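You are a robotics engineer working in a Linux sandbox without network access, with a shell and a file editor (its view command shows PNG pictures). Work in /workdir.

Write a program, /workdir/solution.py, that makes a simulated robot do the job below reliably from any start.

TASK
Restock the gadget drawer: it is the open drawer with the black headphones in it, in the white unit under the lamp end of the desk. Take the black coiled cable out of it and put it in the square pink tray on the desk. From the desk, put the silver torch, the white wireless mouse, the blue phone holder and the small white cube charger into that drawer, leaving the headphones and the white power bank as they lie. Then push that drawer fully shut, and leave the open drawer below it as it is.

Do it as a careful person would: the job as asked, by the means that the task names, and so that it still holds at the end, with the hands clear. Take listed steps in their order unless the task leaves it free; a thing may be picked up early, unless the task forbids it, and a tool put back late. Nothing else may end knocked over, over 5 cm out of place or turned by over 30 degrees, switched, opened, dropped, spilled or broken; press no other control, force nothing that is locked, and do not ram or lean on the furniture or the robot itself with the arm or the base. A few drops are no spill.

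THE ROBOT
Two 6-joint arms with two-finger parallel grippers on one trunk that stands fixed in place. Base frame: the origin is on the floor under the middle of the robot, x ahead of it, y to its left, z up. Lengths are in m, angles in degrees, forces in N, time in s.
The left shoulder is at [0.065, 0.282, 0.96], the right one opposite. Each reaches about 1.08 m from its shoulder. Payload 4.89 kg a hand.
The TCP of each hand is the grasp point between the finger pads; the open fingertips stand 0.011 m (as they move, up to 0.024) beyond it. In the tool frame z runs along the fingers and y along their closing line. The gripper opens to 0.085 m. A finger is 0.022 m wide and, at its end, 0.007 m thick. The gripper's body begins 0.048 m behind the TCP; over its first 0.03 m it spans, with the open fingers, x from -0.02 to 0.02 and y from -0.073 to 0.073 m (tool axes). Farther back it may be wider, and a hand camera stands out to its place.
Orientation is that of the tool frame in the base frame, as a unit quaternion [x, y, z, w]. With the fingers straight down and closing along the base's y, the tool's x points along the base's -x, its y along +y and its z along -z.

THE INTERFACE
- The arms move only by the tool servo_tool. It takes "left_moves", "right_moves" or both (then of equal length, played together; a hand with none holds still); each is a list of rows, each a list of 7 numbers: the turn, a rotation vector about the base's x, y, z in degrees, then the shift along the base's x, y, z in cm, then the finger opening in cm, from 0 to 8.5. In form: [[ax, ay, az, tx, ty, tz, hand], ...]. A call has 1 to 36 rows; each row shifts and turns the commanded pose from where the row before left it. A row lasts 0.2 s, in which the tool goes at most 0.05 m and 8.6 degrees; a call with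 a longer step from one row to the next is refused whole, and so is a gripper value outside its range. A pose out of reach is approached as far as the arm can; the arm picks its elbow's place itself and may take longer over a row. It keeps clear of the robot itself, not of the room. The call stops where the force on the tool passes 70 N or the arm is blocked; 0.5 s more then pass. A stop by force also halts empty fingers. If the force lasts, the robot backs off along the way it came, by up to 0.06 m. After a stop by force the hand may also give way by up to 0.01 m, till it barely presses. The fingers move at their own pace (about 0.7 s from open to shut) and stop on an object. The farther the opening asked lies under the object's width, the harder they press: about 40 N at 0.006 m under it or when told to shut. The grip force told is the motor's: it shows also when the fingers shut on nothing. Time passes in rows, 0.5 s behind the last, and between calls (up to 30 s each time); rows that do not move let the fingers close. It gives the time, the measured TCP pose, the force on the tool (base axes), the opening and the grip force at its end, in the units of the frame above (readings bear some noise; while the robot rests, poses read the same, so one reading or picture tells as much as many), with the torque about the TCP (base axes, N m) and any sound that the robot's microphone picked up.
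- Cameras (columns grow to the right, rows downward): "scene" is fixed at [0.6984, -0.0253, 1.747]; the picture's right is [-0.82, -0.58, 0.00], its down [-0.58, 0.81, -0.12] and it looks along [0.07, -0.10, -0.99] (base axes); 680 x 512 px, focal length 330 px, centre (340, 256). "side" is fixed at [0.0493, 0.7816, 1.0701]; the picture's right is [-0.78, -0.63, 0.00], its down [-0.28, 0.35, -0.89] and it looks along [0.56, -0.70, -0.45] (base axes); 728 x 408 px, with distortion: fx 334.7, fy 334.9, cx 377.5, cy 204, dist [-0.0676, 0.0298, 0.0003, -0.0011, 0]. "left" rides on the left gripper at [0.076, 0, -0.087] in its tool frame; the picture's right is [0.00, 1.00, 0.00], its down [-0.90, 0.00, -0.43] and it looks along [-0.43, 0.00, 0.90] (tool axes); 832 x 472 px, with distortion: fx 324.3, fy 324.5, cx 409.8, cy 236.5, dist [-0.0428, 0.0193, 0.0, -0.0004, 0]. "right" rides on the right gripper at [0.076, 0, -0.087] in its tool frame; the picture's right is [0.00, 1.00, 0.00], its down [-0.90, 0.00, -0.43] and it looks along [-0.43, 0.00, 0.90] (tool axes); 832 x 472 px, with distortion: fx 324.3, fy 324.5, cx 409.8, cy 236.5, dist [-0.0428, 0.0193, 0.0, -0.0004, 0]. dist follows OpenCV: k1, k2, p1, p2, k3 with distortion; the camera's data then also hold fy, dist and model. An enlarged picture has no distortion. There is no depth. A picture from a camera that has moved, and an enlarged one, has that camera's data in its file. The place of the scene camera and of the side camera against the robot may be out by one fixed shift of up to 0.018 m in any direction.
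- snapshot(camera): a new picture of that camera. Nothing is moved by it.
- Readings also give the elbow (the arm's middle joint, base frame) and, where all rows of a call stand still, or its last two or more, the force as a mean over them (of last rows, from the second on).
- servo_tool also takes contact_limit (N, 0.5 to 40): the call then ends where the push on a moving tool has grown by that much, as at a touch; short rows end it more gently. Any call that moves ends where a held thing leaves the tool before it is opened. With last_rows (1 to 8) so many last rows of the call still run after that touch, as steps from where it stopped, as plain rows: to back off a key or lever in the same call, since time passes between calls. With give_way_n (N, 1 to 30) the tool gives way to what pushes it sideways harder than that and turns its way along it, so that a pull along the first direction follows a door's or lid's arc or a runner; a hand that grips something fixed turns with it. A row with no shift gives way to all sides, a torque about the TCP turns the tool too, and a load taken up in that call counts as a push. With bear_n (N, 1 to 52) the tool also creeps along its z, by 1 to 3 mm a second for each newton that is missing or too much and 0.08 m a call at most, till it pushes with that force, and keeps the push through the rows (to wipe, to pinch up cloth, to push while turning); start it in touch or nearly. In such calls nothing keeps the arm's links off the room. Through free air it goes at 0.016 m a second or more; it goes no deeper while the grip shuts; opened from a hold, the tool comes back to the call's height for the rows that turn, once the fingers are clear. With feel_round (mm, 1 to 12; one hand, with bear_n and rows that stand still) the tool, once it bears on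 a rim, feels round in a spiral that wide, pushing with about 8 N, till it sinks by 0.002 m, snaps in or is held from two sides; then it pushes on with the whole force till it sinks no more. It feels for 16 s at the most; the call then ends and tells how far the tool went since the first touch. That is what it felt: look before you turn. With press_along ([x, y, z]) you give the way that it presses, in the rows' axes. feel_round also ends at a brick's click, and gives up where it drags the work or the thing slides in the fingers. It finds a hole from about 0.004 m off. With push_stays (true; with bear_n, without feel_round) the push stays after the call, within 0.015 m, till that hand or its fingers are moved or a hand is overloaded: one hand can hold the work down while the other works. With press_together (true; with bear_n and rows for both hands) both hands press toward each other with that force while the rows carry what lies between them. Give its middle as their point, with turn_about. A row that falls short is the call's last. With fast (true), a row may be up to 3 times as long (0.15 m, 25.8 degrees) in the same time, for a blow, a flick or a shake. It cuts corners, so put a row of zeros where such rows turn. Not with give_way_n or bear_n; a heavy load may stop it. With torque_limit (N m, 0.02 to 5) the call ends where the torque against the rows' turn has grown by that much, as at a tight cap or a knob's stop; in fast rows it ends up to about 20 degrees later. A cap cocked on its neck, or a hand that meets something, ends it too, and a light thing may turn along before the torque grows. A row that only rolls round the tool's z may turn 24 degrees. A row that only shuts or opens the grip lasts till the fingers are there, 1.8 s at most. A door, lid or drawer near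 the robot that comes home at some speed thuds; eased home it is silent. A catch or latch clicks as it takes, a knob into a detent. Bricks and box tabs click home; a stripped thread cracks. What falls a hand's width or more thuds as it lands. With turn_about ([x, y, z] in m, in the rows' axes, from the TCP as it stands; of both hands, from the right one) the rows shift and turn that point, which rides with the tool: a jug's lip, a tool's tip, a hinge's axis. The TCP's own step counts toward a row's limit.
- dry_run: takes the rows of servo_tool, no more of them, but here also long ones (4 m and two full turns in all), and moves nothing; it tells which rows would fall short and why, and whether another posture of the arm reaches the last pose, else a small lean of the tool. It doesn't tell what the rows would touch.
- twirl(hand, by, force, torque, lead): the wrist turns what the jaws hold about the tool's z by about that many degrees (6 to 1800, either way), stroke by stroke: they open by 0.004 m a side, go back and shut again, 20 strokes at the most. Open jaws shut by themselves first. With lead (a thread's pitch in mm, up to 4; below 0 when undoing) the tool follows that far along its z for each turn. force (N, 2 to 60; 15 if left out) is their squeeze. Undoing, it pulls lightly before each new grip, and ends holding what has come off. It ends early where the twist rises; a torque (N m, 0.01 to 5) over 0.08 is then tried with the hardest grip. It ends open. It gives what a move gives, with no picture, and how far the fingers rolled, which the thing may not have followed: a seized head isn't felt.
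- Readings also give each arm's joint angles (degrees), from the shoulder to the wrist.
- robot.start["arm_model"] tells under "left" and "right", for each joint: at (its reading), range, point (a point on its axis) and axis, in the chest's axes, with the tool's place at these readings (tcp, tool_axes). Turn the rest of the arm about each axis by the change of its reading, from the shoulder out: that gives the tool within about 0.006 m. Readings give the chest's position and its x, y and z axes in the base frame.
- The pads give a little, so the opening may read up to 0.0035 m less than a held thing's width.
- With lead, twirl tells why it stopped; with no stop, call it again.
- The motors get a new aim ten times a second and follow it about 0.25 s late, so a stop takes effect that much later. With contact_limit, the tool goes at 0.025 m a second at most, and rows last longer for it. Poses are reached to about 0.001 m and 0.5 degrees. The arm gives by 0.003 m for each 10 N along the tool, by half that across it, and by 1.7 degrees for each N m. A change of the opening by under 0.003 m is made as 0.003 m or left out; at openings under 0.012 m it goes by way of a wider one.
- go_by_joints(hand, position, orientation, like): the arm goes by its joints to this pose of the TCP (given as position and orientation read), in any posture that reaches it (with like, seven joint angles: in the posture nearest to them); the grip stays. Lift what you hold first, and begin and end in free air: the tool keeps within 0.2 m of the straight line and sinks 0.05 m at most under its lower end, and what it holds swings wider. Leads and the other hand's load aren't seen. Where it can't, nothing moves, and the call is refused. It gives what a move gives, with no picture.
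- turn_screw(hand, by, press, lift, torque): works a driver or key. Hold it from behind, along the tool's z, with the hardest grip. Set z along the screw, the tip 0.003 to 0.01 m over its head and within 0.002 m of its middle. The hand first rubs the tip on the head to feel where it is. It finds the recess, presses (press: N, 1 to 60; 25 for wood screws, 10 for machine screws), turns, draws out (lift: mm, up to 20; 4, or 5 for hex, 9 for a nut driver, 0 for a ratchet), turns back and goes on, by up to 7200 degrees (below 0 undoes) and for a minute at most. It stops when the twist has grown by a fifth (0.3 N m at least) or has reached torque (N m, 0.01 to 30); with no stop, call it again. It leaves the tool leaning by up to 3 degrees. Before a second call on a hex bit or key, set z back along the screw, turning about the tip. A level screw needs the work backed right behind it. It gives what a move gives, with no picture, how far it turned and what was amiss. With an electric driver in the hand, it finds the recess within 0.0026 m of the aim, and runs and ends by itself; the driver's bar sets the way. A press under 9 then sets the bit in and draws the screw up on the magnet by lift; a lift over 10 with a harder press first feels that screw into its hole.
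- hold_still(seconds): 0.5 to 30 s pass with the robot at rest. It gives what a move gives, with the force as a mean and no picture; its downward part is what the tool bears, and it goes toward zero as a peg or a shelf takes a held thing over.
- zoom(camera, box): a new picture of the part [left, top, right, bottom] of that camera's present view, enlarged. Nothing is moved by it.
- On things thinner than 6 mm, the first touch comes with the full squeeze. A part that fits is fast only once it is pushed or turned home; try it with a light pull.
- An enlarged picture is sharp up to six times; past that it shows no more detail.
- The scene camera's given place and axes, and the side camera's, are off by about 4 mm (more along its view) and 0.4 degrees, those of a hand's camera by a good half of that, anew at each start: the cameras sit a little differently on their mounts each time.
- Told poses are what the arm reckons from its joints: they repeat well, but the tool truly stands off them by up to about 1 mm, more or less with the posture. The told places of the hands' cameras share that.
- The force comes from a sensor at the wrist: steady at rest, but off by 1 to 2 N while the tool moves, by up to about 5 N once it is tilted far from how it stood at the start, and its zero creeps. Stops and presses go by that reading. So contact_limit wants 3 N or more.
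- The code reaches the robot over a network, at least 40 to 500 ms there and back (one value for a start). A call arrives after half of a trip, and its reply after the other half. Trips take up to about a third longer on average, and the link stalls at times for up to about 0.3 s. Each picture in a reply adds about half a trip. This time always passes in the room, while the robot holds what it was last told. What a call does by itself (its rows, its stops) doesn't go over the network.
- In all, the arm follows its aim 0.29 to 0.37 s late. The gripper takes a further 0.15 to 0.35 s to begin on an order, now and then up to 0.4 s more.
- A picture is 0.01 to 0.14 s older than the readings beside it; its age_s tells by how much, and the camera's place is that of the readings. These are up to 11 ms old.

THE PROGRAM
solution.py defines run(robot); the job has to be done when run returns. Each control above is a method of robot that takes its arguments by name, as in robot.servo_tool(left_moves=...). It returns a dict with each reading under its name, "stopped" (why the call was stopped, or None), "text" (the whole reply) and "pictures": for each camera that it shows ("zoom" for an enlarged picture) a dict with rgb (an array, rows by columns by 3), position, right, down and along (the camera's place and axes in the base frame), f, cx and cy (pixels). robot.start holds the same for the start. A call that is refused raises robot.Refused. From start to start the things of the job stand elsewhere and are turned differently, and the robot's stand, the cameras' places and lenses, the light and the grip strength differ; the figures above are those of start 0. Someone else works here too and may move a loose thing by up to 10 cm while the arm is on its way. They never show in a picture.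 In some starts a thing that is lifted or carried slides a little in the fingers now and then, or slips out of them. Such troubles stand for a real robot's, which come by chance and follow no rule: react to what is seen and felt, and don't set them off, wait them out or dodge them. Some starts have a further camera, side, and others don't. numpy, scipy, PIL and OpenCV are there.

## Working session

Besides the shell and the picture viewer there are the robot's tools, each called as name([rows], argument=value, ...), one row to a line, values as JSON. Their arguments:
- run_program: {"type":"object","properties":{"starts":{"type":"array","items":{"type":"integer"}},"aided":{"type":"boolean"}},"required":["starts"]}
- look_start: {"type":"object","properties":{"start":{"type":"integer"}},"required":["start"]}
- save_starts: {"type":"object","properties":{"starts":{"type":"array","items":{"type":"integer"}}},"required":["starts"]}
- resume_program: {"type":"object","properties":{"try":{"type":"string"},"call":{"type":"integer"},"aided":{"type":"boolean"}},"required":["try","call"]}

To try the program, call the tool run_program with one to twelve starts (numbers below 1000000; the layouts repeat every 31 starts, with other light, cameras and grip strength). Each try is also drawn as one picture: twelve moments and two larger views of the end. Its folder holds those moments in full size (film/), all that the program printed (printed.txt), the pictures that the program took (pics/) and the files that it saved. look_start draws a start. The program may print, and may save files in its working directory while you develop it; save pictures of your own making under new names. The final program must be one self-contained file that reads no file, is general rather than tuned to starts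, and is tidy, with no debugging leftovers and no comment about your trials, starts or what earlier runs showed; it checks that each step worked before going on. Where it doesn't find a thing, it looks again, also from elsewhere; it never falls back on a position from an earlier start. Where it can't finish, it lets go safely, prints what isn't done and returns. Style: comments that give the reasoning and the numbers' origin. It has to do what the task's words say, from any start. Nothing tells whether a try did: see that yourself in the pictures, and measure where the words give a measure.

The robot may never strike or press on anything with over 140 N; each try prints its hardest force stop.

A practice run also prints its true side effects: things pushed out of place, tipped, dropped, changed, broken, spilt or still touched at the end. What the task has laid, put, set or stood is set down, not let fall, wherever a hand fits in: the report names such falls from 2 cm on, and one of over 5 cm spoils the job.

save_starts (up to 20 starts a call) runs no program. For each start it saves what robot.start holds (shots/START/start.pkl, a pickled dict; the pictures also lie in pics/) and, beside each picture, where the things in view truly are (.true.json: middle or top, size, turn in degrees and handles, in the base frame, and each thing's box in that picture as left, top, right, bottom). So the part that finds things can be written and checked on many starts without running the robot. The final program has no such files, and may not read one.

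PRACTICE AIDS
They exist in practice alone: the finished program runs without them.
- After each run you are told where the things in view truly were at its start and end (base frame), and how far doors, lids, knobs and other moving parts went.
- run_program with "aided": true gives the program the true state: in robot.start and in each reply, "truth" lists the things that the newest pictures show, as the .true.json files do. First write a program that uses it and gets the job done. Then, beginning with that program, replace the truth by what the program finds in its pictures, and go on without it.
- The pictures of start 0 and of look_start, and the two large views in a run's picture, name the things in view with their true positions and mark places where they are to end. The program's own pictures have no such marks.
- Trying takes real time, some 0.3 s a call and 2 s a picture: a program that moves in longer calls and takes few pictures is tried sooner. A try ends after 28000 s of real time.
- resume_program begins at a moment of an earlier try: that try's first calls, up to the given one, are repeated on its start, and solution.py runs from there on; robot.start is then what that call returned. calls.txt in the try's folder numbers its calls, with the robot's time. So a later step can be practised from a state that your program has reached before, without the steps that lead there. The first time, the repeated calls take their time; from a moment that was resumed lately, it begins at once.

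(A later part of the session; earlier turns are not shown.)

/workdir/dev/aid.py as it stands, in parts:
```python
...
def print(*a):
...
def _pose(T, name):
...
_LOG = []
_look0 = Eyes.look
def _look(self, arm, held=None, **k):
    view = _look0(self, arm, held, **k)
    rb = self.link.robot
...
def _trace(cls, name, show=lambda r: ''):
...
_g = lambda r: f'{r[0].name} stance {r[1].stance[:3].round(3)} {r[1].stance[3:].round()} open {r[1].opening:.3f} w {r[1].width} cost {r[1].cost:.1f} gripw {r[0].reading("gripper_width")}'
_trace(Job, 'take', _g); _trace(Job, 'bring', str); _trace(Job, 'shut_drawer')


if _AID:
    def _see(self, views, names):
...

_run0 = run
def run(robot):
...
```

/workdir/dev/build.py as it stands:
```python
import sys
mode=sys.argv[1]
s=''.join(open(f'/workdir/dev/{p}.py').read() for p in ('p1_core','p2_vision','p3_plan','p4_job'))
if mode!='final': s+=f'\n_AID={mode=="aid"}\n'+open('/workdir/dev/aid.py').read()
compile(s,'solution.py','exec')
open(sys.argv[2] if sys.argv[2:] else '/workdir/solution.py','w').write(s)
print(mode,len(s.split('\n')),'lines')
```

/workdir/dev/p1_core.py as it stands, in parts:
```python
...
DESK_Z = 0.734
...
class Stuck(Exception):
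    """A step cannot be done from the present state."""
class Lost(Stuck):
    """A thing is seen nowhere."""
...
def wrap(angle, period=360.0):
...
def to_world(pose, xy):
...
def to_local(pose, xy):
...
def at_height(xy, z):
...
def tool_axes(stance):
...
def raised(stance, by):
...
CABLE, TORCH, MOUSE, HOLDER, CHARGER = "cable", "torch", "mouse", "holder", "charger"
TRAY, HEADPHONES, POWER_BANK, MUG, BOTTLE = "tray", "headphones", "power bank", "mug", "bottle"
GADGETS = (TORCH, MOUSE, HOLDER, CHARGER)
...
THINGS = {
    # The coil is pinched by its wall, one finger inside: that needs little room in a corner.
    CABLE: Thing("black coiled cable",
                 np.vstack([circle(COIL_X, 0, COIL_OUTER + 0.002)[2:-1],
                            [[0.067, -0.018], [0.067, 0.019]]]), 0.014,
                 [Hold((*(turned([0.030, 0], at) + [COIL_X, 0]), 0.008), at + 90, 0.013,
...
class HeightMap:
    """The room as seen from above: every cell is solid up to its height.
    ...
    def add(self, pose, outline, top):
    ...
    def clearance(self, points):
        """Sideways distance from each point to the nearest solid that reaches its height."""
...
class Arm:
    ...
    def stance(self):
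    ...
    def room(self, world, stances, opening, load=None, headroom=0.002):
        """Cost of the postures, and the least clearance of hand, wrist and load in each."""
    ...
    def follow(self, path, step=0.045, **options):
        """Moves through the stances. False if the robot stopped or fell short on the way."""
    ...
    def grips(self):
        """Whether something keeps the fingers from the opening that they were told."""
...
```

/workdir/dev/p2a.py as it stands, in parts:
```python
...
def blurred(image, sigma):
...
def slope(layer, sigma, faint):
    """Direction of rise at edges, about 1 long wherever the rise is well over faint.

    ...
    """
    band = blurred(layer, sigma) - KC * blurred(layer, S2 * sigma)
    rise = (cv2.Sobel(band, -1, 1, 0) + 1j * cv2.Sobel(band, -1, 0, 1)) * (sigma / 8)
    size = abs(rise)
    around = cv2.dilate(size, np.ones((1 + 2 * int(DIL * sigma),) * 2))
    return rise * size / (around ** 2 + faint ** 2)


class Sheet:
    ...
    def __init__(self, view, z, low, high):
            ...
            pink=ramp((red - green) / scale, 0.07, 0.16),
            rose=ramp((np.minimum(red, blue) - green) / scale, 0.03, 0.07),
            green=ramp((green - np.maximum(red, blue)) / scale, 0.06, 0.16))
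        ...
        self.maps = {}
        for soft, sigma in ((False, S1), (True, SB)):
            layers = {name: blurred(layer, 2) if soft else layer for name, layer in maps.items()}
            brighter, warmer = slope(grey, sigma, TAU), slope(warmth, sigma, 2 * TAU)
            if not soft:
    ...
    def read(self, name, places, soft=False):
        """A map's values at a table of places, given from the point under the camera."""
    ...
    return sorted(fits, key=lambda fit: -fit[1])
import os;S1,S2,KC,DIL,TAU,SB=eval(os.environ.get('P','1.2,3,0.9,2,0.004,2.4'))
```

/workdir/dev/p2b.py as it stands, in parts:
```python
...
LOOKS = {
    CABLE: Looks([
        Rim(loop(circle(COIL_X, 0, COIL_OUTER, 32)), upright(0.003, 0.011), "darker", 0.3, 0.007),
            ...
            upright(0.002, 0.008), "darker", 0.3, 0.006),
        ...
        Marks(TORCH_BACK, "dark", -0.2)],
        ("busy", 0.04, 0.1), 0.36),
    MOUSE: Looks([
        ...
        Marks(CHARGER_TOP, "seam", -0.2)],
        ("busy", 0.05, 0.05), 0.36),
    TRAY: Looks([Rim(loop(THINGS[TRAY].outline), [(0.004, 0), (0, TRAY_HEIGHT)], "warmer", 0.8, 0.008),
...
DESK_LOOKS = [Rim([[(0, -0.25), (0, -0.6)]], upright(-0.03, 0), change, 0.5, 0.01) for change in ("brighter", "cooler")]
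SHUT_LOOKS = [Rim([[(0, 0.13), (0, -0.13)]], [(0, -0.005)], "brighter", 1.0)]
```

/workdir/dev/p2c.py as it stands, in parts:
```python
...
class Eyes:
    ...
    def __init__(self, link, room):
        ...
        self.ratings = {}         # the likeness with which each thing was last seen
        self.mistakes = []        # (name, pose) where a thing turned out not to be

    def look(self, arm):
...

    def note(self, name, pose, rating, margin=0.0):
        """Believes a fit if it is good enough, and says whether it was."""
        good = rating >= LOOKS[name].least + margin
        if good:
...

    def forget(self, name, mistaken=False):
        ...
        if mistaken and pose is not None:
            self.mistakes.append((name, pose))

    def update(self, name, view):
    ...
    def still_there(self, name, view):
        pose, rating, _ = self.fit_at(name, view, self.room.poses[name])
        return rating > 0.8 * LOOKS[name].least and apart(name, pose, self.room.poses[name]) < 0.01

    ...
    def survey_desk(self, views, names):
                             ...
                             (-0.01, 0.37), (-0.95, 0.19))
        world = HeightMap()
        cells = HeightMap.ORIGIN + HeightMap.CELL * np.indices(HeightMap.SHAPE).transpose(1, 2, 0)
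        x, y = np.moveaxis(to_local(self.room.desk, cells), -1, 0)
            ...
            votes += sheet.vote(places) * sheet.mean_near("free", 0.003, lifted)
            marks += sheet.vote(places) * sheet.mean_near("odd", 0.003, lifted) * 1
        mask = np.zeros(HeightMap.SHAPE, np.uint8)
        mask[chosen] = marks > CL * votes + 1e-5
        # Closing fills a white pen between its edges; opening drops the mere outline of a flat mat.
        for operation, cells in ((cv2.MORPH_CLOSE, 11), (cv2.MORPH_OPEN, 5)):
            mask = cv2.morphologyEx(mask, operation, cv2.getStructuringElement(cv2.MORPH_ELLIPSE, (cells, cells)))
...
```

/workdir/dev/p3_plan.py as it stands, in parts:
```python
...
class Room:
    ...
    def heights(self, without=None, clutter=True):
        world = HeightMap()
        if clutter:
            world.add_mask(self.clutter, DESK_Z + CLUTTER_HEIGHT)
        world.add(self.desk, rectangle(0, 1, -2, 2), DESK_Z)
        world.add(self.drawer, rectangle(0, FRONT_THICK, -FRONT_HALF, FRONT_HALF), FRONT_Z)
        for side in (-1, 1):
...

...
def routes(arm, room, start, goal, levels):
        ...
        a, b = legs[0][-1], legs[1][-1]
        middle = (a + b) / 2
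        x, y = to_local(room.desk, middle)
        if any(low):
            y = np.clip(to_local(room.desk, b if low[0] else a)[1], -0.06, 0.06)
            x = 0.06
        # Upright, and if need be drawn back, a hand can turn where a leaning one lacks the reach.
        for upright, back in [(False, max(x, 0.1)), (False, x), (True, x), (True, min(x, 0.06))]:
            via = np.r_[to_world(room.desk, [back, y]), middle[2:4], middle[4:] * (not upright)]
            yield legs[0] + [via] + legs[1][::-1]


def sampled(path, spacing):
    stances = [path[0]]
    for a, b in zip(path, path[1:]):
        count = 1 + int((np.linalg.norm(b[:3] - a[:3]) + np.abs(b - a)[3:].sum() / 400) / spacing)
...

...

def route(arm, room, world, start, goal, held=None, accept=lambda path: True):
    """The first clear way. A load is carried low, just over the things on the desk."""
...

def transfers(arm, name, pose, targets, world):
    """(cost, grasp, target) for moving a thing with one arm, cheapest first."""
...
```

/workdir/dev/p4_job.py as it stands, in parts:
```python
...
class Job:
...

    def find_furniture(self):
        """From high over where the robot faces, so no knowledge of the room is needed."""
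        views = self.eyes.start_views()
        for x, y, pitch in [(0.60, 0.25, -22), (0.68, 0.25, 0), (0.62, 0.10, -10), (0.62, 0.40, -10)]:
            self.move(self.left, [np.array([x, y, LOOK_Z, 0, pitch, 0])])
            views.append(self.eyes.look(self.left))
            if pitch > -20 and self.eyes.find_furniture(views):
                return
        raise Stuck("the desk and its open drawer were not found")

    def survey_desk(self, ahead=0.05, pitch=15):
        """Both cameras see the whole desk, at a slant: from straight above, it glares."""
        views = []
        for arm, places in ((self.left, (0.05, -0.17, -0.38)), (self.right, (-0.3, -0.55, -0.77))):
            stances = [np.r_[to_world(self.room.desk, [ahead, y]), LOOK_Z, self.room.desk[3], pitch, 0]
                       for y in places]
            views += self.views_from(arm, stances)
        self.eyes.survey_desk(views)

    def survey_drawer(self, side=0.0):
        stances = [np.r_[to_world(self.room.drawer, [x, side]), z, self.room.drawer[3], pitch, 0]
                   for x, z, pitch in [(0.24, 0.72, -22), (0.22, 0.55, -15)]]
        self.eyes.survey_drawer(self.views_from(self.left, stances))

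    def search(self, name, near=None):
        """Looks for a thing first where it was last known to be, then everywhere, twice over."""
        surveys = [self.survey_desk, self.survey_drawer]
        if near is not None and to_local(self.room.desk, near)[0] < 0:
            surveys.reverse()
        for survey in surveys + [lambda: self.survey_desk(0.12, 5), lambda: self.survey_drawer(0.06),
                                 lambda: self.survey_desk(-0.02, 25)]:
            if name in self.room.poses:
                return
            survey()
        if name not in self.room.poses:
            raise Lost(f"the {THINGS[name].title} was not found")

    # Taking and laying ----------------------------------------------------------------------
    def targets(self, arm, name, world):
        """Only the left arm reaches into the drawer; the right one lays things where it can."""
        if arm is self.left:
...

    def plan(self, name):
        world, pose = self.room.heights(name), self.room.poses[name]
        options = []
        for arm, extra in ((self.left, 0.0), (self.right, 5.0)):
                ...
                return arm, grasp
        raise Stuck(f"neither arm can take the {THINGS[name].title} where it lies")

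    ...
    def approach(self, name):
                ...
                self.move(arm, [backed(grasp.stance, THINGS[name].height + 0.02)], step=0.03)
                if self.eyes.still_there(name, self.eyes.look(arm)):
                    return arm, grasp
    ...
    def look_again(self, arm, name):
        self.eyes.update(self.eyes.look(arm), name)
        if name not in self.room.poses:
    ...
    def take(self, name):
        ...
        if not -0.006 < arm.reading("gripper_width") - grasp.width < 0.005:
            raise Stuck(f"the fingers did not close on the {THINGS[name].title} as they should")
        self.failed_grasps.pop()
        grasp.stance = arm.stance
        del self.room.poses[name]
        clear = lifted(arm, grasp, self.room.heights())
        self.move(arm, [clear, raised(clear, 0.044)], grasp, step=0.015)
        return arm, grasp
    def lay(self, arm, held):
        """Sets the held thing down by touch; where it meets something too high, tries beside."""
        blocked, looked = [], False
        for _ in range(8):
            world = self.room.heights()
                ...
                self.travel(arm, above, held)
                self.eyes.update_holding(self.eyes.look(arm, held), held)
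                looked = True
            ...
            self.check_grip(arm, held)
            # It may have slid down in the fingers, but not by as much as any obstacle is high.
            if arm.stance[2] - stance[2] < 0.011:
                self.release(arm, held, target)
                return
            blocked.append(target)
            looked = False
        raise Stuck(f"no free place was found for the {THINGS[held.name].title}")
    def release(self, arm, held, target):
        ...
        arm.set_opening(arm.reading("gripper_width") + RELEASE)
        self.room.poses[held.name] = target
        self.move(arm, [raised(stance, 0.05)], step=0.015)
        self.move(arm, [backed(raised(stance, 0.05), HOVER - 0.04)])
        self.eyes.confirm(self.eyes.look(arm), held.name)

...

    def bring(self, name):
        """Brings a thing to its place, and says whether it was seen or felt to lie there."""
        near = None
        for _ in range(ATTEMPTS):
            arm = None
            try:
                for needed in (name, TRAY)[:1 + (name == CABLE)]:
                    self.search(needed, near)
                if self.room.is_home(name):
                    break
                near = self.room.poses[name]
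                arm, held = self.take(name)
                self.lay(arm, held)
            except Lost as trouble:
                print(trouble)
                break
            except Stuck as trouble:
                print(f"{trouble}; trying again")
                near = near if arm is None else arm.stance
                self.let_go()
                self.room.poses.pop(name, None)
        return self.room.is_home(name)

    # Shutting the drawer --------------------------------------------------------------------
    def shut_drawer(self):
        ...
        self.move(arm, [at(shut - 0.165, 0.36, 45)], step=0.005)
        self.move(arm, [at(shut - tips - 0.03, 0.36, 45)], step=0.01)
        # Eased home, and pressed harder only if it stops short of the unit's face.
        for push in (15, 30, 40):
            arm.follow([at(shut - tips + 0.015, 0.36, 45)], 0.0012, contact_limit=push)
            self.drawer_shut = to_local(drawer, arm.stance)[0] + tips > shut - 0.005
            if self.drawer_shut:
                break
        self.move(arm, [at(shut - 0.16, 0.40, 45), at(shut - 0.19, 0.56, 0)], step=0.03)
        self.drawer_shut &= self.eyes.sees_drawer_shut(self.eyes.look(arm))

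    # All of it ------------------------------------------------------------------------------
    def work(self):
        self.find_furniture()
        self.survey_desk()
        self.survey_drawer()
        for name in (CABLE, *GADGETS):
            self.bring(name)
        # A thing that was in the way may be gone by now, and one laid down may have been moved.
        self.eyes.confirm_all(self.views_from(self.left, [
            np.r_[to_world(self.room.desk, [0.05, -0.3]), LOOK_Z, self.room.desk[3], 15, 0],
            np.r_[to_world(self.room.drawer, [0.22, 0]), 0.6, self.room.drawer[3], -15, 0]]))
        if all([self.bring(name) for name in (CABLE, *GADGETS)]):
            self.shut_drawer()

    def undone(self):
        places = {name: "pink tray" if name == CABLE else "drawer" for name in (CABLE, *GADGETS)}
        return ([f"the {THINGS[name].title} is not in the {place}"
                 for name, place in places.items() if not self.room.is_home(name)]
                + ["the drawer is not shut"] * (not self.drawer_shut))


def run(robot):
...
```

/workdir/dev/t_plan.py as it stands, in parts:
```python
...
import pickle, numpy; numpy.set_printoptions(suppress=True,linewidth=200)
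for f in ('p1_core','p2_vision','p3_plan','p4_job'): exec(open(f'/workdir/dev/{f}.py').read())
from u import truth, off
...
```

View /workdir/v/a.png

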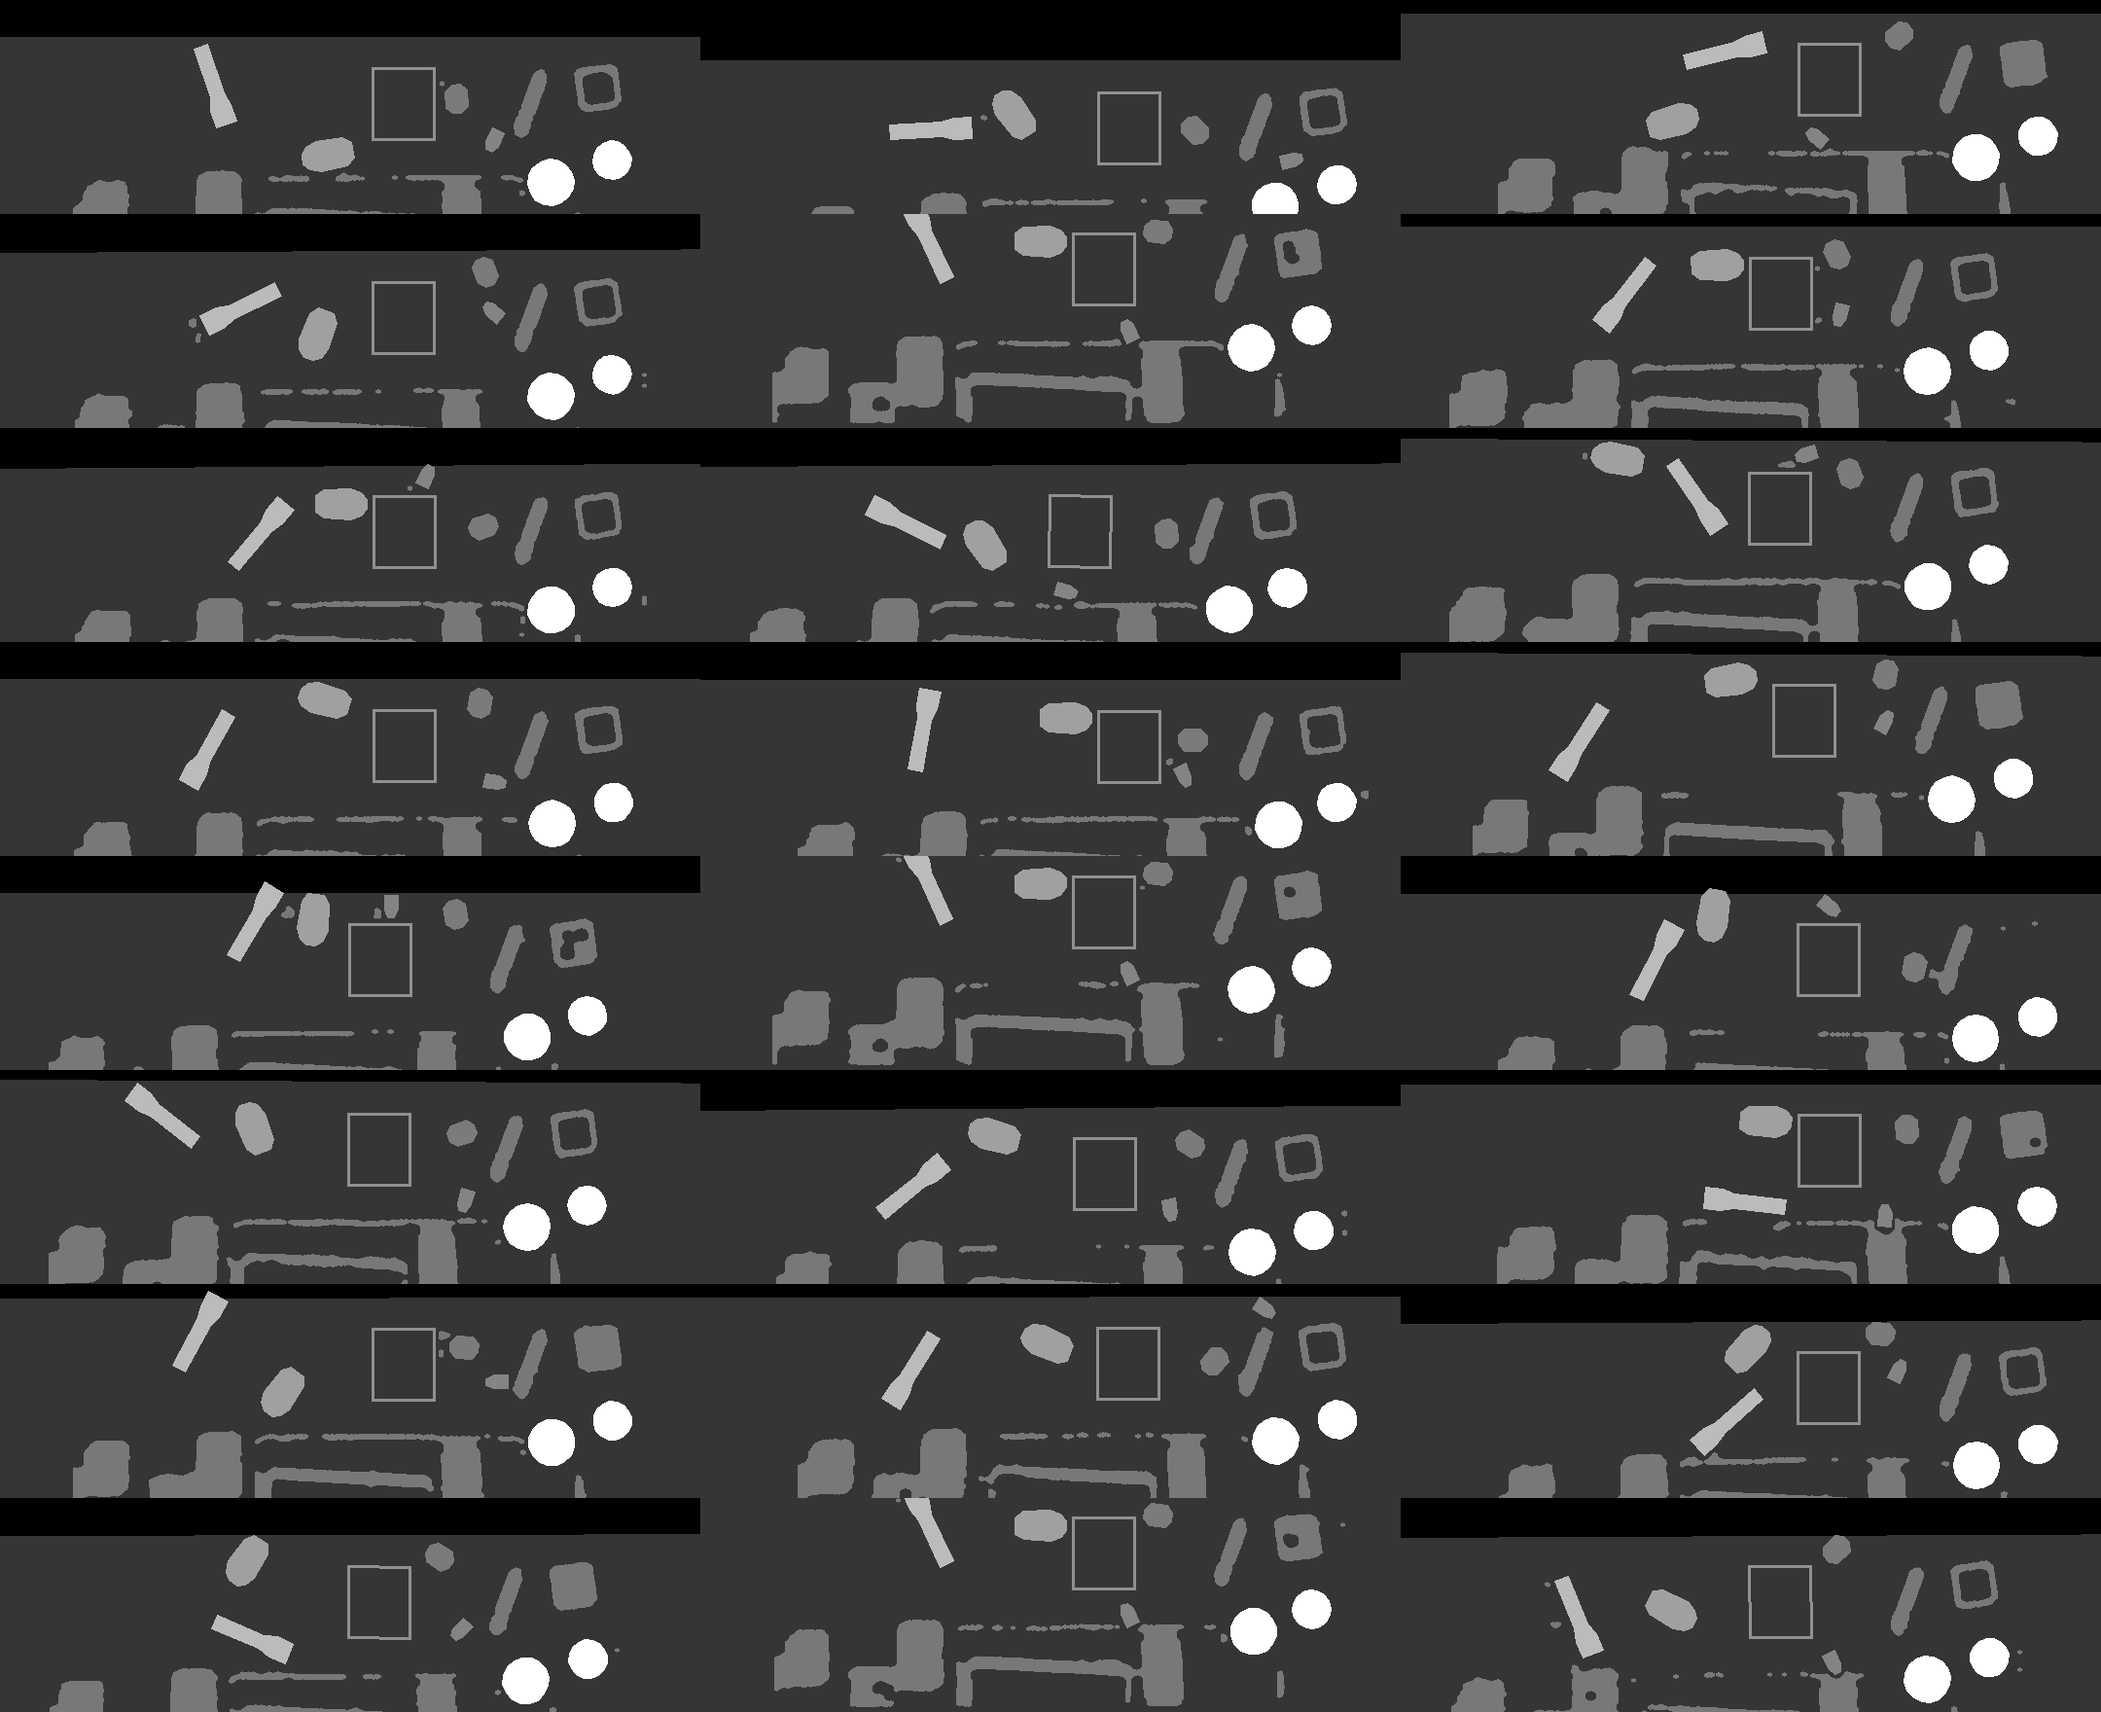

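```bash
cd /workdir/dev; export OMP_NUM_THREADS=1; python3 - <<'E'
import re
def sub(s,a,b,n=1):
    assert s.count(a)>=1,a
    return s.replace(a,b)
s=open('p2a.py').read()
s=sub(s,"/ scale, 0.03, 0.07)","/ scale, 0.015, 0.045)")
s=s[:s.index("import os;S1")]
s=sub(s,"KC * blurred(layer, S2 * sigma)","0.9 * blurred(layer, 3 * sigma)"); s=sub(s,"int(DIL * sigma)","int(2 * sigma)"); s=sub(s,"((False, S1), (True, SB))","((False, 1.2), (True, 2.4))")
s=sub(s,"slope(grey, sigma, TAU), slope(warmth, sigma, 2 * TAU)","slope(grey, sigma, 0.004), slope(warmth, sigma, 0.008)")
open('p2a.py','w').write(s)
s=open('p2b.py').read()
s=sub(s,'("busy", 0.05, 0.05), 0.36)','("busy", 0.05, 0.05), 0.34)'); s=sub(s,'("busy", 0.04, 0.1), 0.36)','("busy", 0.04, 0.1), 0.34)')
s=sub(s,"[(0, -0.005)]","[(0, -0.007)]")
open('p2b.py','w').write(s)

s=open('p2c.py').read()
s=sub(s,"        world = HeightMap()\n        cells =","        cells =")
s=sub(s,"CL * votes","0.6 * votes").replace("CL=0.6\n","").replace(" lifted) * 1\n"," lifted)\n")
s=sub(s,"(cv2.MORPH_OPEN, 5)","(cv2.MORPH_OPEN, 7)")
s=sub(s,"good = rating >= LOOKS[name].least + margin","good = rating >= self.least(name) + margin")
s=sub(s,"    def note(self",'''    def least(self, name):
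        """The likeness asked of a thing. Each time that it is missed, a little less will do."""
        return LOOKS[name].least - 0.04 * min(self.misses.count(name), 3)

    def note(self''')
s=sub(s,"        self.mistakes = [] ","        self.misses = []          # names of things that were sought in vain\n        self.mistakes = [] ")
s=sub(s,"            self.mistakes.append((name, pose))\n","            self.misses.append(name)\n            self.mistakes.append((name, pose))\n")
s=sub(s,"0.8 * LOOKS[name].least","0.8 * self.least(name)")
open('p2c.py','w').write(s)

s=open('p3_plan.py').read()
i=s.index("        middle = (a + b) / 2"); j=s.index("def sampled(")
s=s[:i]+'''        middle = (a + b) / 2
        x, y = to_local(room.desk, middle)
        passes = [(max(x, 0.1), y), (x, y), (min(x, 0.06), y), (x + 0.06, y)]
        if any(low):
            y = to_local(room.desk, b if low[0] else a)[1]
            passes = [(x, np.clip(y, -side, side))
                      for x, side in [(0.06, 0.06), (0.1, 0.06), (0.03, 0.08), (0.0, 0.09)]]
        # Upright, a hand can turn where a leaning one lacks the reach.
        for leaning, place in itertools.product((1, 0), passes):
            via = np.r_[to_world(room.desk, place), middle[2:4], middle[4:] * leaning]
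            yield legs[0] + [via] + legs[1][::-1]


'''+s[j:]
i=s.index("def route("); j=s.index("def transfers(")
s=s[:i]+'''def hazard(room, world, path, load):
    """Cost of a way for a load that may slip: its height, and how far it is over things or floor."""
    stances = sampled(path, 0.015)
    stances = stances[stances[:, 2] > DESK_Z]
    if not len(stances):
        return 0.0
    points = stances[:, None, :3] + load @ np.swapaxes(tool_axes(stances), -1, -2)
    over_things = (world.clearance(at_height(points[..., :2], DESK_Z + 0.005)) < 0.008).any(1)
    x, y = to_local(room.desk, stances).T
    over_floor = (x < 0.03) & (abs(y) > 0.11)
    return 0.1 * over_things.sum() + 0.4 * over_floor.sum() + 30 * (stances[:, 2].max() - DESK_Z)


def route(arm, room, world, start, goal, held=None, accept=lambda path: True):
    """The first clear way. A load is carried low, and where it can be over the bare desk."""
    opening, load = (held.width, held.load) if held else (arm.opening, None)
    paths = routes(arm, room, start, goal, (0.79, 0.815, 0.85, 0.92, 1.02)[0 if held else 2:])
    if held:
        paths = sorted(paths, key=lambda path: hazard(room, world, path, load))
    return next((path for path in paths
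                 if is_clear(arm, world, path, opening, load) and accept(path)), None)


'''+s[j:]
open('p3_plan.py','w').write(s)

s=open('p4_job.py').read()
i=s.index("    def find_furniture(self):"); j=s.index("    # Taking and laying")
s=s[:i]+'''    def find_furniture(self):
        """From high over where the robot faces, so no knowledge of the room is needed."""
        views = []
        for x, y, pitch in [(0.60, 0.25, -22), (0.68, 0.25, 0), (0.62, 0.10, -10), (0.62, 0.40, -10)]:
            self.move(self.left, [np.array([x, y, LOOK_Z, 0, pitch, 0])])
            views.append(self.eyes.look(self.left))
            if len(views) > 1 and self.eyes.find_furniture(views):
                return
        raise Stuck("the desk and its open drawer were not found")

    def over_desk(self, x, y, pitch):
        return np.r_[to_world(self.room.desk, [x, y]), LOOK_Z, self.room.desk[3], pitch, 0]

    def over_drawer(self, x, y, z, pitch):
        return np.r_[to_world(self.room.drawer, [x, y]), z, self.room.drawer[3], pitch, 0]

    def survey_desk(self, names, turn=0):
        """Both cameras see the whole desk, at a slant: from straight above, it glares."""
        ahead, pitch = [(0.05, 15), (0.12, 5), (-0.02, 25)][turn]
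        views = []
        for arm, places in ((self.left, (0.05, -0.17, -0.38)), (self.right, (-0.3, -0.55, -0.77))):
            views += self.views_from(arm, [self.over_desk(ahead, y, pitch) for y in places])
        if views:
            self.eyes.survey_desk(views, names)

    def survey_drawer(self, names, turn=0):
        side = (0, 0.06, -0.06)[turn]
        views = self.views_from(self.left, [self.over_drawer(0.24, side, 0.72, -22),
                                            self.over_drawer(0.22, side, 0.55, -15)])
        if views:
            self.eyes.survey_drawer(views, names)

    def search(self, name, near=None):
        """Looks for a thing first where it was last known to be, then everywhere, thrice over."""
        surveys = [self.survey_desk, self.survey_drawer]
        if near is not None and to_local(self.room.desk, near)[0] < 0:
            surveys.reverse()
        for turn in range(3):
            if name in self.room.poses:
                return
            for survey in surveys:
                survey({name}, turn)
                if name in self.room.poses and self.eyes.ratings[name] > LOOKS[name].least + SURE:
                    return
            self.eyes.misses.append(name)
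        if name not in self.room.poses:
            raise Lost(f"the {THINGS[name].title} was not found")

'''+s[j:]
s=sub(s,"self.eyes.still_there(name, self.eyes.look(arm))","self.eyes.still_there(name, self.eyes.look(arm))")
s=sub(s,"self.eyes.update(self.eyes.look(arm), name)","self.eyes.update(name, self.eyes.look(arm))")
s=sub(s,'''            raise Stuck(f"the fingers did not close''','''            self.eyes.forget(name, mistaken=not arm.grips())
            raise Stuck(f"the fingers did not close''')
s=sub(s,"        del self.room.poses[name]\n","        self.eyes.forget(name)\n")
s=sub(s,"raised(clear, 0.044)","raised(clear, 0.024)")
s=sub(s,"self.eyes.update_holding(self.eyes.look(arm, held), held)","self.eyes.update_held(held, arm.stance, self.eyes.look(arm))")
s=sub(s,"        blocked, looked = [], False\n","        blocked, heights, looked = [], [], False\n")
s=sub(s,'''            # It may have slid down in the fingers, but not by as much as any obstacle is high.
            if arm.stance[2] - stance[2] < 0.011:
                self.release(arm, held, target)
                return
            blocked.append(target)
''','''            # A thing may have slid down in the fingers. By less than any obstacle is high, it has;
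            # and by more, if it touches equally early in another place.
            early = arm.stance[2] - stance[2]
            if early < 0.013 or early < 0.022 and any(abs(early - other) < 0.002 for other in heights):
                self.release(arm, held, target)
                return
            blocked.append(target)
            heights.append(early)
''')
s=sub(s,"        self.room.poses[held.name] = target\n","        self.room.poses[held.name] = target\n        self.room.set_down.add(held.name)\n")
s=sub(s,"self.eyes.confirm(self.eyes.look(arm), held.name)","self.eyes.confirm(held.name, self.eyes.look(arm))")
i=s.index("    def bring(self"); j=s.index("    # Shutting the drawer")
s=s[:i]+'''    def bring(self, name):
        """Sets a thing down in its place. One that has merely fallen there is taken up again."""
        near, troubles = None, []
        for _ in range(ATTEMPTS):
            arm = None
            try:
                for needed in (name, TRAY)[:1 + (name == CABLE)]:
                    self.search(needed, near)
                if self.room.is_home(name) and name in self.room.set_down:
                    return
                near = self.room.poses[name]
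                arm, held = self.take(name)
                self.lay(arm, held)
            except Stuck as trouble:
                print(f"Trouble: {trouble}")
                troubles.append(str(trouble))
                near = near if arm is None else arm.stance
                self.let_go()
                if isinstance(trouble, Lost) or troubles.count(str(trouble)) > 3:
                    return
                self.eyes.forget(name)

'''+s[j:]
s=sub(s,'''    def plan(self, name):
        world, pose = self.room.heights(name), self.room.poses[name]
''','''    def plan(self, name, clutter=True):
        world, pose = self.room.heights(name, clutter), self.room.poses[name]
''')
s=sub(s,'''        raise Stuck(f"neither arm''','''        if clutter:
            # Most clutter is flatter than it is taken to be, and the fingers come down by touch.
            return self.plan(name, clutter=False)
        raise Stuck(f"neither arm''')
i=s.index("        for push in (15, 30, 40):"); 
s=s[:i]+'''        for push in (15, 30, 40):
            self.move(arm, [at(shut - tips - 0.03, 0.36, 45)], step=0.01)
            arm.follow([at(shut - tips + 0.02, 0.36, 45)], 0.0012, contact_limit=push)
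            felt = shut - tips - to_local(drawer, arm.stance)[0]
            self.move(arm, [at(shut - 0.16, 0.40, 45), at(shut - 0.19, 0.56, 0)], step=0.03)
            self.drawer_shut = max(felt, self.eyes.drawer_gap(self.eyes.look(arm))) < 0.008
            if self.drawer_shut:
                return
            self.move(arm, [at(shut - 0.16, 0.40, 45)], step=0.03)
'''+s[s.index("\n    # All of it"):]
s=sub(s,"        self.move(arm, [at(shut - tips - 0.03, 0.36, 45)], step=0.01)\n        # Eased home, and pressed harder only if it stops short of the unit's face.\n","        # Eased home, and pressed harder only if it is felt or seen to stop short of the unit's face.\n")
i=s.index("    def work(self):"); j=s.index("    def undone(self)")
s=s[:i]+'''    def work(self):
        self.find_furniture()
        for turn in range(2):
            for survey, names in ((self.survey_desk, {TRAY, MUG, BOTTLE, *GADGETS}),
                                  (self.survey_drawer, {CABLE, HEADPHONES, POWER_BANK})):
                if names - set(self.room.poses):
                    survey(names - set(self.room.poses), turn)
        for name in (CABLE, *GADGETS):
            self.bring(name)
        # A thing that was in the way may be gone by now, and one laid down may have been moved.
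        if self.room.is_home(CABLE):
            y = to_local(self.room.desk, self.room.poses[TRAY])[1]
            for view in self.views_from(self.left, [self.over_desk(0.05, y, 15)]):
                self.eyes.confirm(CABLE, view)
        for name in (CABLE, *GADGETS):
            self.bring(name)
        if all(self.room.is_home(name) for name in (CABLE, *GADGETS)):
            self.shut_drawer()

'''+s[j:]
open('p4_job.py','w').write(s)

s=open('build.py').read().replace("('p1_core','p2_vision','p3_plan','p4_job')","('p1_core','p2a','p2b','p2c','p3_plan','p4_job')")
open('build.py','w').write(s)

# logging layer: no truth is used by the job any more; in aided runs it is only compared with
s=open('aid.py').read()
i=s.index("if _AID:"); j=s.index("_run0 = run")
s=s[:i]+'''_note0 = Eyes.note
def _note(self, name, pose, rating, margin=0.0):
    ok = _note0(self, name, pose, rating, margin)
    T = {}
    for l in _LOG[-6:]: T.update(l['truth'])
    p = _pose(T, name)
    print('      note', _sys._getframe(1).f_code.co_name, name, None if pose is None else pose.round(3), f'{rating:.2f}', 'ok' if ok else 'REJECTED',
          *([] if p is None or pose is None else ['err', np.r_[(pose - p)[:3] * 1000, wrap(pose[3] - p[3], LOOKS[name].period)].round(1)]))
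    return ok
Eyes.note = _note
_trace(Eyes, 'still_there', str); _trace(Eyes, 'drawer_gap', str); _trace(Eyes, 'find_furniture', str)
_rel0 = Job.release
def _rel(self, arm, held, target):
    print('      release', held.name, target.round(3), 'early', round(arm.stance[2] - held.stances_for(target)[2], 4))
    return _rel0(self, arm, held, target)
Job.release = _rel

'''+s[j:]
s=s.replace("def _look(self, arm, held=None, **k):\n    view = _look0(self, arm, held, **k)","def _look(self, arm):\n    view = _look0(self, arm); held = _sys._getframe(1).f_locals.get('held') if _sys._getframe(1).f_code.co_name == 'lay' else None")
s=s.replace("_trace(Job, 'bring', str); ","")
open('aid.py','w').write(s)
E
rm p2_vision.py; python3 build.py log; cat t_plan.py
```

```text
log 1764 lines
import sys,time; sys.path.insert(0,'/workdir/dev')
import pickle, numpy; numpy.set_printoptions(suppress=True,linewidth=200)
for f in ('p1_core','p2_vision','p3_plan','p4_job'): exec(open(f'/workdir/dev/{f}.py').read())
from u import truth, off
N={CABLE:'coiled cable',TORCH:'torch',MOUSE:'white wireless mouse',HOLDER:'blue phone holder',CHARGER:'small white charger',TRAY:'pink tray',MUG:'mug',BOTTLE:'water bottle'}
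def make(s,o=None):
    class R: start=pickle.load(open(f'/workdir/shots/{s}/start.pkl','rb'))
    job=Job(R); room=job.room
    T=truth(s); o0=off(s); o=o0 if o is None else o; o4=np.r_[o,0]
    room.drawer=np.array([.34,.25,DRAWER_Z,0])+o4; room.desk=np.array([.74,.25,DESK_Z,0])+o4
    for k,n in N.items():
        t=T.get(n) or {'centre':np.array(truth(0)[n]['centre'])+o0,'yaw':-90}
        room.poses[k]=np.array([*(t['centre']+o-o0)[:2],DRAWER_Z if k==CABLE else DESK_Z,t['yaw']+(90 if k==TRAY else 0)])
    room.poses[HEADPHONES]=np.array([.70,.25,DRAWER_Z,0])+o4; room.poses[POWER_BANK]=np.array([.47,.17,DRAWER_Z,3])+o4
    w=HeightMap()
    w.add(np.array([.87,.19,0,-20])+o4,rectangle(-.07,.07,-.012,.012),DESK_Z+.03)
    w.add(np.array([.84,.33,0,8])+o4,rectangle(-.04,.04,-.04,.04),DESK_Z+.03)
    w.add(np.array([1.085,-.45,0,0])+o4,rectangle(-.04,.04,-.06,.06),DESK_Z+.03)
    w.add(np.array([1.02,0,0,0])+o4,rectangle(0,.4,-.35,.2),DESK_Z+.004)
    room.clutter=w.height
    return job
def play(job,tag):
    room=job.room
    for name in (CABLE,)+GADGETS:
        for hop in range(3):
            try: arm,g=job.plan(name)
            except Stuck as e: print(tag,'FAIL',e,room.poses[name].round(3)); room.poses.pop(name); break
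            p0=room.poses.pop(name); world=room.heights(); tg=job.targets(arm,name,world); c=placings(arm,g,tg,world); t=tg[0][c.argmin()]
            r=route(arm,room,world,raised(g.stance,.05),raised(g.stances_for(t),.055),g)
            print(tag,'%-8s%s cost %.1f grasp %.1f'%(name,arm.name[0],g.cost+c.min(),g.cost),g.stance[3:].round(),'open %.3f w %.3f'%(g.opening,g.width),'->',(t-np.r_[room.drawer[:2]-[.34,.25],0,0]).round(3),'NOROUTE' if r is None else 'top %.2f'%max(p[2] for p in r))
            room.poses[name]=t
            if arm.name=='left': break
if __name__=='__main__':
  for s in (map(int,sys.argv[1:]) if sys.argv[1:] else range(31)): play(make(s),s)
```

```bash
cd /workdir; ls dev runs; wc -l dev/p*.py; cat dev/build.py; cat dev/t_plan.py
```

```text
dev:
aid.py
base_explore.py
build.py
dict_.py
ds.py
mont.py
p1_core.py
p2a.py
p2a_old.py
p2b.py
p2b_old.py
p2c.py
p3_plan.py
p4_job.py
show.py
summ.py
summ2.py
t1.py
t2.py
t2r.py
t3.py
t4.py
t5.py
t6.py
t6r.py
t7.py
t8.py
t9.py
t9r.py
t_cal.py
t_dbg.py
t_ik.py
t_plan.py
t_push.py
u.py
vt.py

runs:
003_start0
004_start23
005_start2
006_start2
007_start0
008_start0
009_start0
010_start1
010_start13
010_start2
010_start3
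011_start10
011_start11
011_start12
011_start2
011_start4
011_start5
011_start6
011_start7
011_start8
011_start9
012_start14
012_start15
012_start16
012_start17
012_start18
012_start19
012_start2
012_start20
012_start21
   389 dev/p1_core.py
   290 dev/p2a.py
   247 dev/p2a_old.py
   136 dev/p2b.py
   113 dev/p2b_old.py
   230 dev/p2c.py
   287 dev/p3_plan.py
   337 dev/p4_job.py
  2029 total
import sys
mode=sys.argv[1]
s=''.join(open(f'/workdir/dev/{p}.py').read() for p in ('p1_core','p2a','p2b','p2c','p3_plan','p4_job'))
if mode!='final': s+=f'\n_AID={mode=="aid"}\n'+open('/workdir/dev/aid.py').read()
compile(s,'solution.py','exec')
open(sys.argv[2] if sys.argv[2:] else '/workdir/solution.py','w').write(s)
print(mode,len(s.split('\n')),'lines')
import sys,time; sys.path.insert(0,'/workdir/dev')
import pickle, numpy; numpy.set_printoptions(suppress=True,linewidth=200)
for f in ('p1_core','p2_vision','p3_plan','p4_job'): exec(open(f'/workdir/dev/{f}.py').read())
from u import truth, off
N={CABLE:'coiled cable',TORCH:'torch',MOUSE:'white wireless mouse',HOLDER:'blue phone holder',CHARGER:'small white charger',TRAY:'pink tray',MUG:'mug',BOTTLE:'water bottle'}
def make(s,o=None):
    class R: start=pickle.load(open(f'/workdir/shots/{s}/start.pkl','rb'))
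    job=Job(R); room=job.room
    T=truth(s); o0=off(s); o=o0 if o is None else o; o4=np.r_[o,0]
    room.drawer=np.array([.34,.25,DRAWER_Z,0])+o4; room.desk=np.array([.74,.25,DESK_Z,0])+o4
    for k,n in N.items():
        t=T.get(n) or {'centre':np.array(truth(0)[n]['centre'])+o0,'yaw':-90}
        room.poses[k]=np.array([*(t['centre']+o-o0)[:2],DRAWER_Z if k==CABLE else DESK_Z,t['yaw']+(90 if k==TRAY else 0)])
    room.poses[HEADPHONES]=np.array([.70,.25,DRAWER_Z,0])+o4; room.poses[POWER_BANK]=np.array([.47,.17,DRAWER_Z,3])+o4
    w=HeightMap()
    w.add(np.array([.87,.19,0,-20])+o4,rectangle(-.07,.07,-.012,.012),DESK_Z+.03)
    w.add(np.array([.84,.33,0,8])+o4,rectangle(-.04,.04,-.04,.04),DESK_Z+.03)
    w.add(np.array([1.085,-.45,0,0])+o4,rectangle(-.04,.04,-.06,.06),DESK_Z+.03)
    w.add(np.array([1.02,0,0,0])+o4,rectangle(0,.4,-.35,.2),DESK_Z+.004)
    room.clutter=w.height
    return job
def play(job,tag):
    room=job.room
    for name in (CABLE,)+GADGETS:
        for hop in range(3):
            try: arm,g=job.plan(name)
            except Stuck as e: print(tag,'FAIL',e,room.poses[name].round(3)); room.poses.pop(name); break
            p0=room.poses.pop(name); world=room.heights(); tg=job.targets(arm,name,world); c=placings(arm,g,tg,world); t=tg[0][c.argmin()]
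            r=route(arm,room,world,raised(g.stance,.05),raised(g.stances_for(t),.055),g)
            print(tag,'%-8s%s cost %.1f grasp %.1f'%(name,arm.name[0],g.cost+c.min(),g.cost),g.stance[3:].round(),'open %.3f w %.3f'%(g.opening,g.width),'->',(t-np.r_[room.drawer[:2]-[.34,.25],0,0]).round(3),'NOROUTE' if r is None else 'top %.2f'%max(p[2] for p in r))
            room.poses[name]=t
            if arm.name=='left': break
if __name__=='__main__':
  for s in (map(int,sys.argv[1:]) if sys.argv[1:] else range(31)): play(make(s),s)
```

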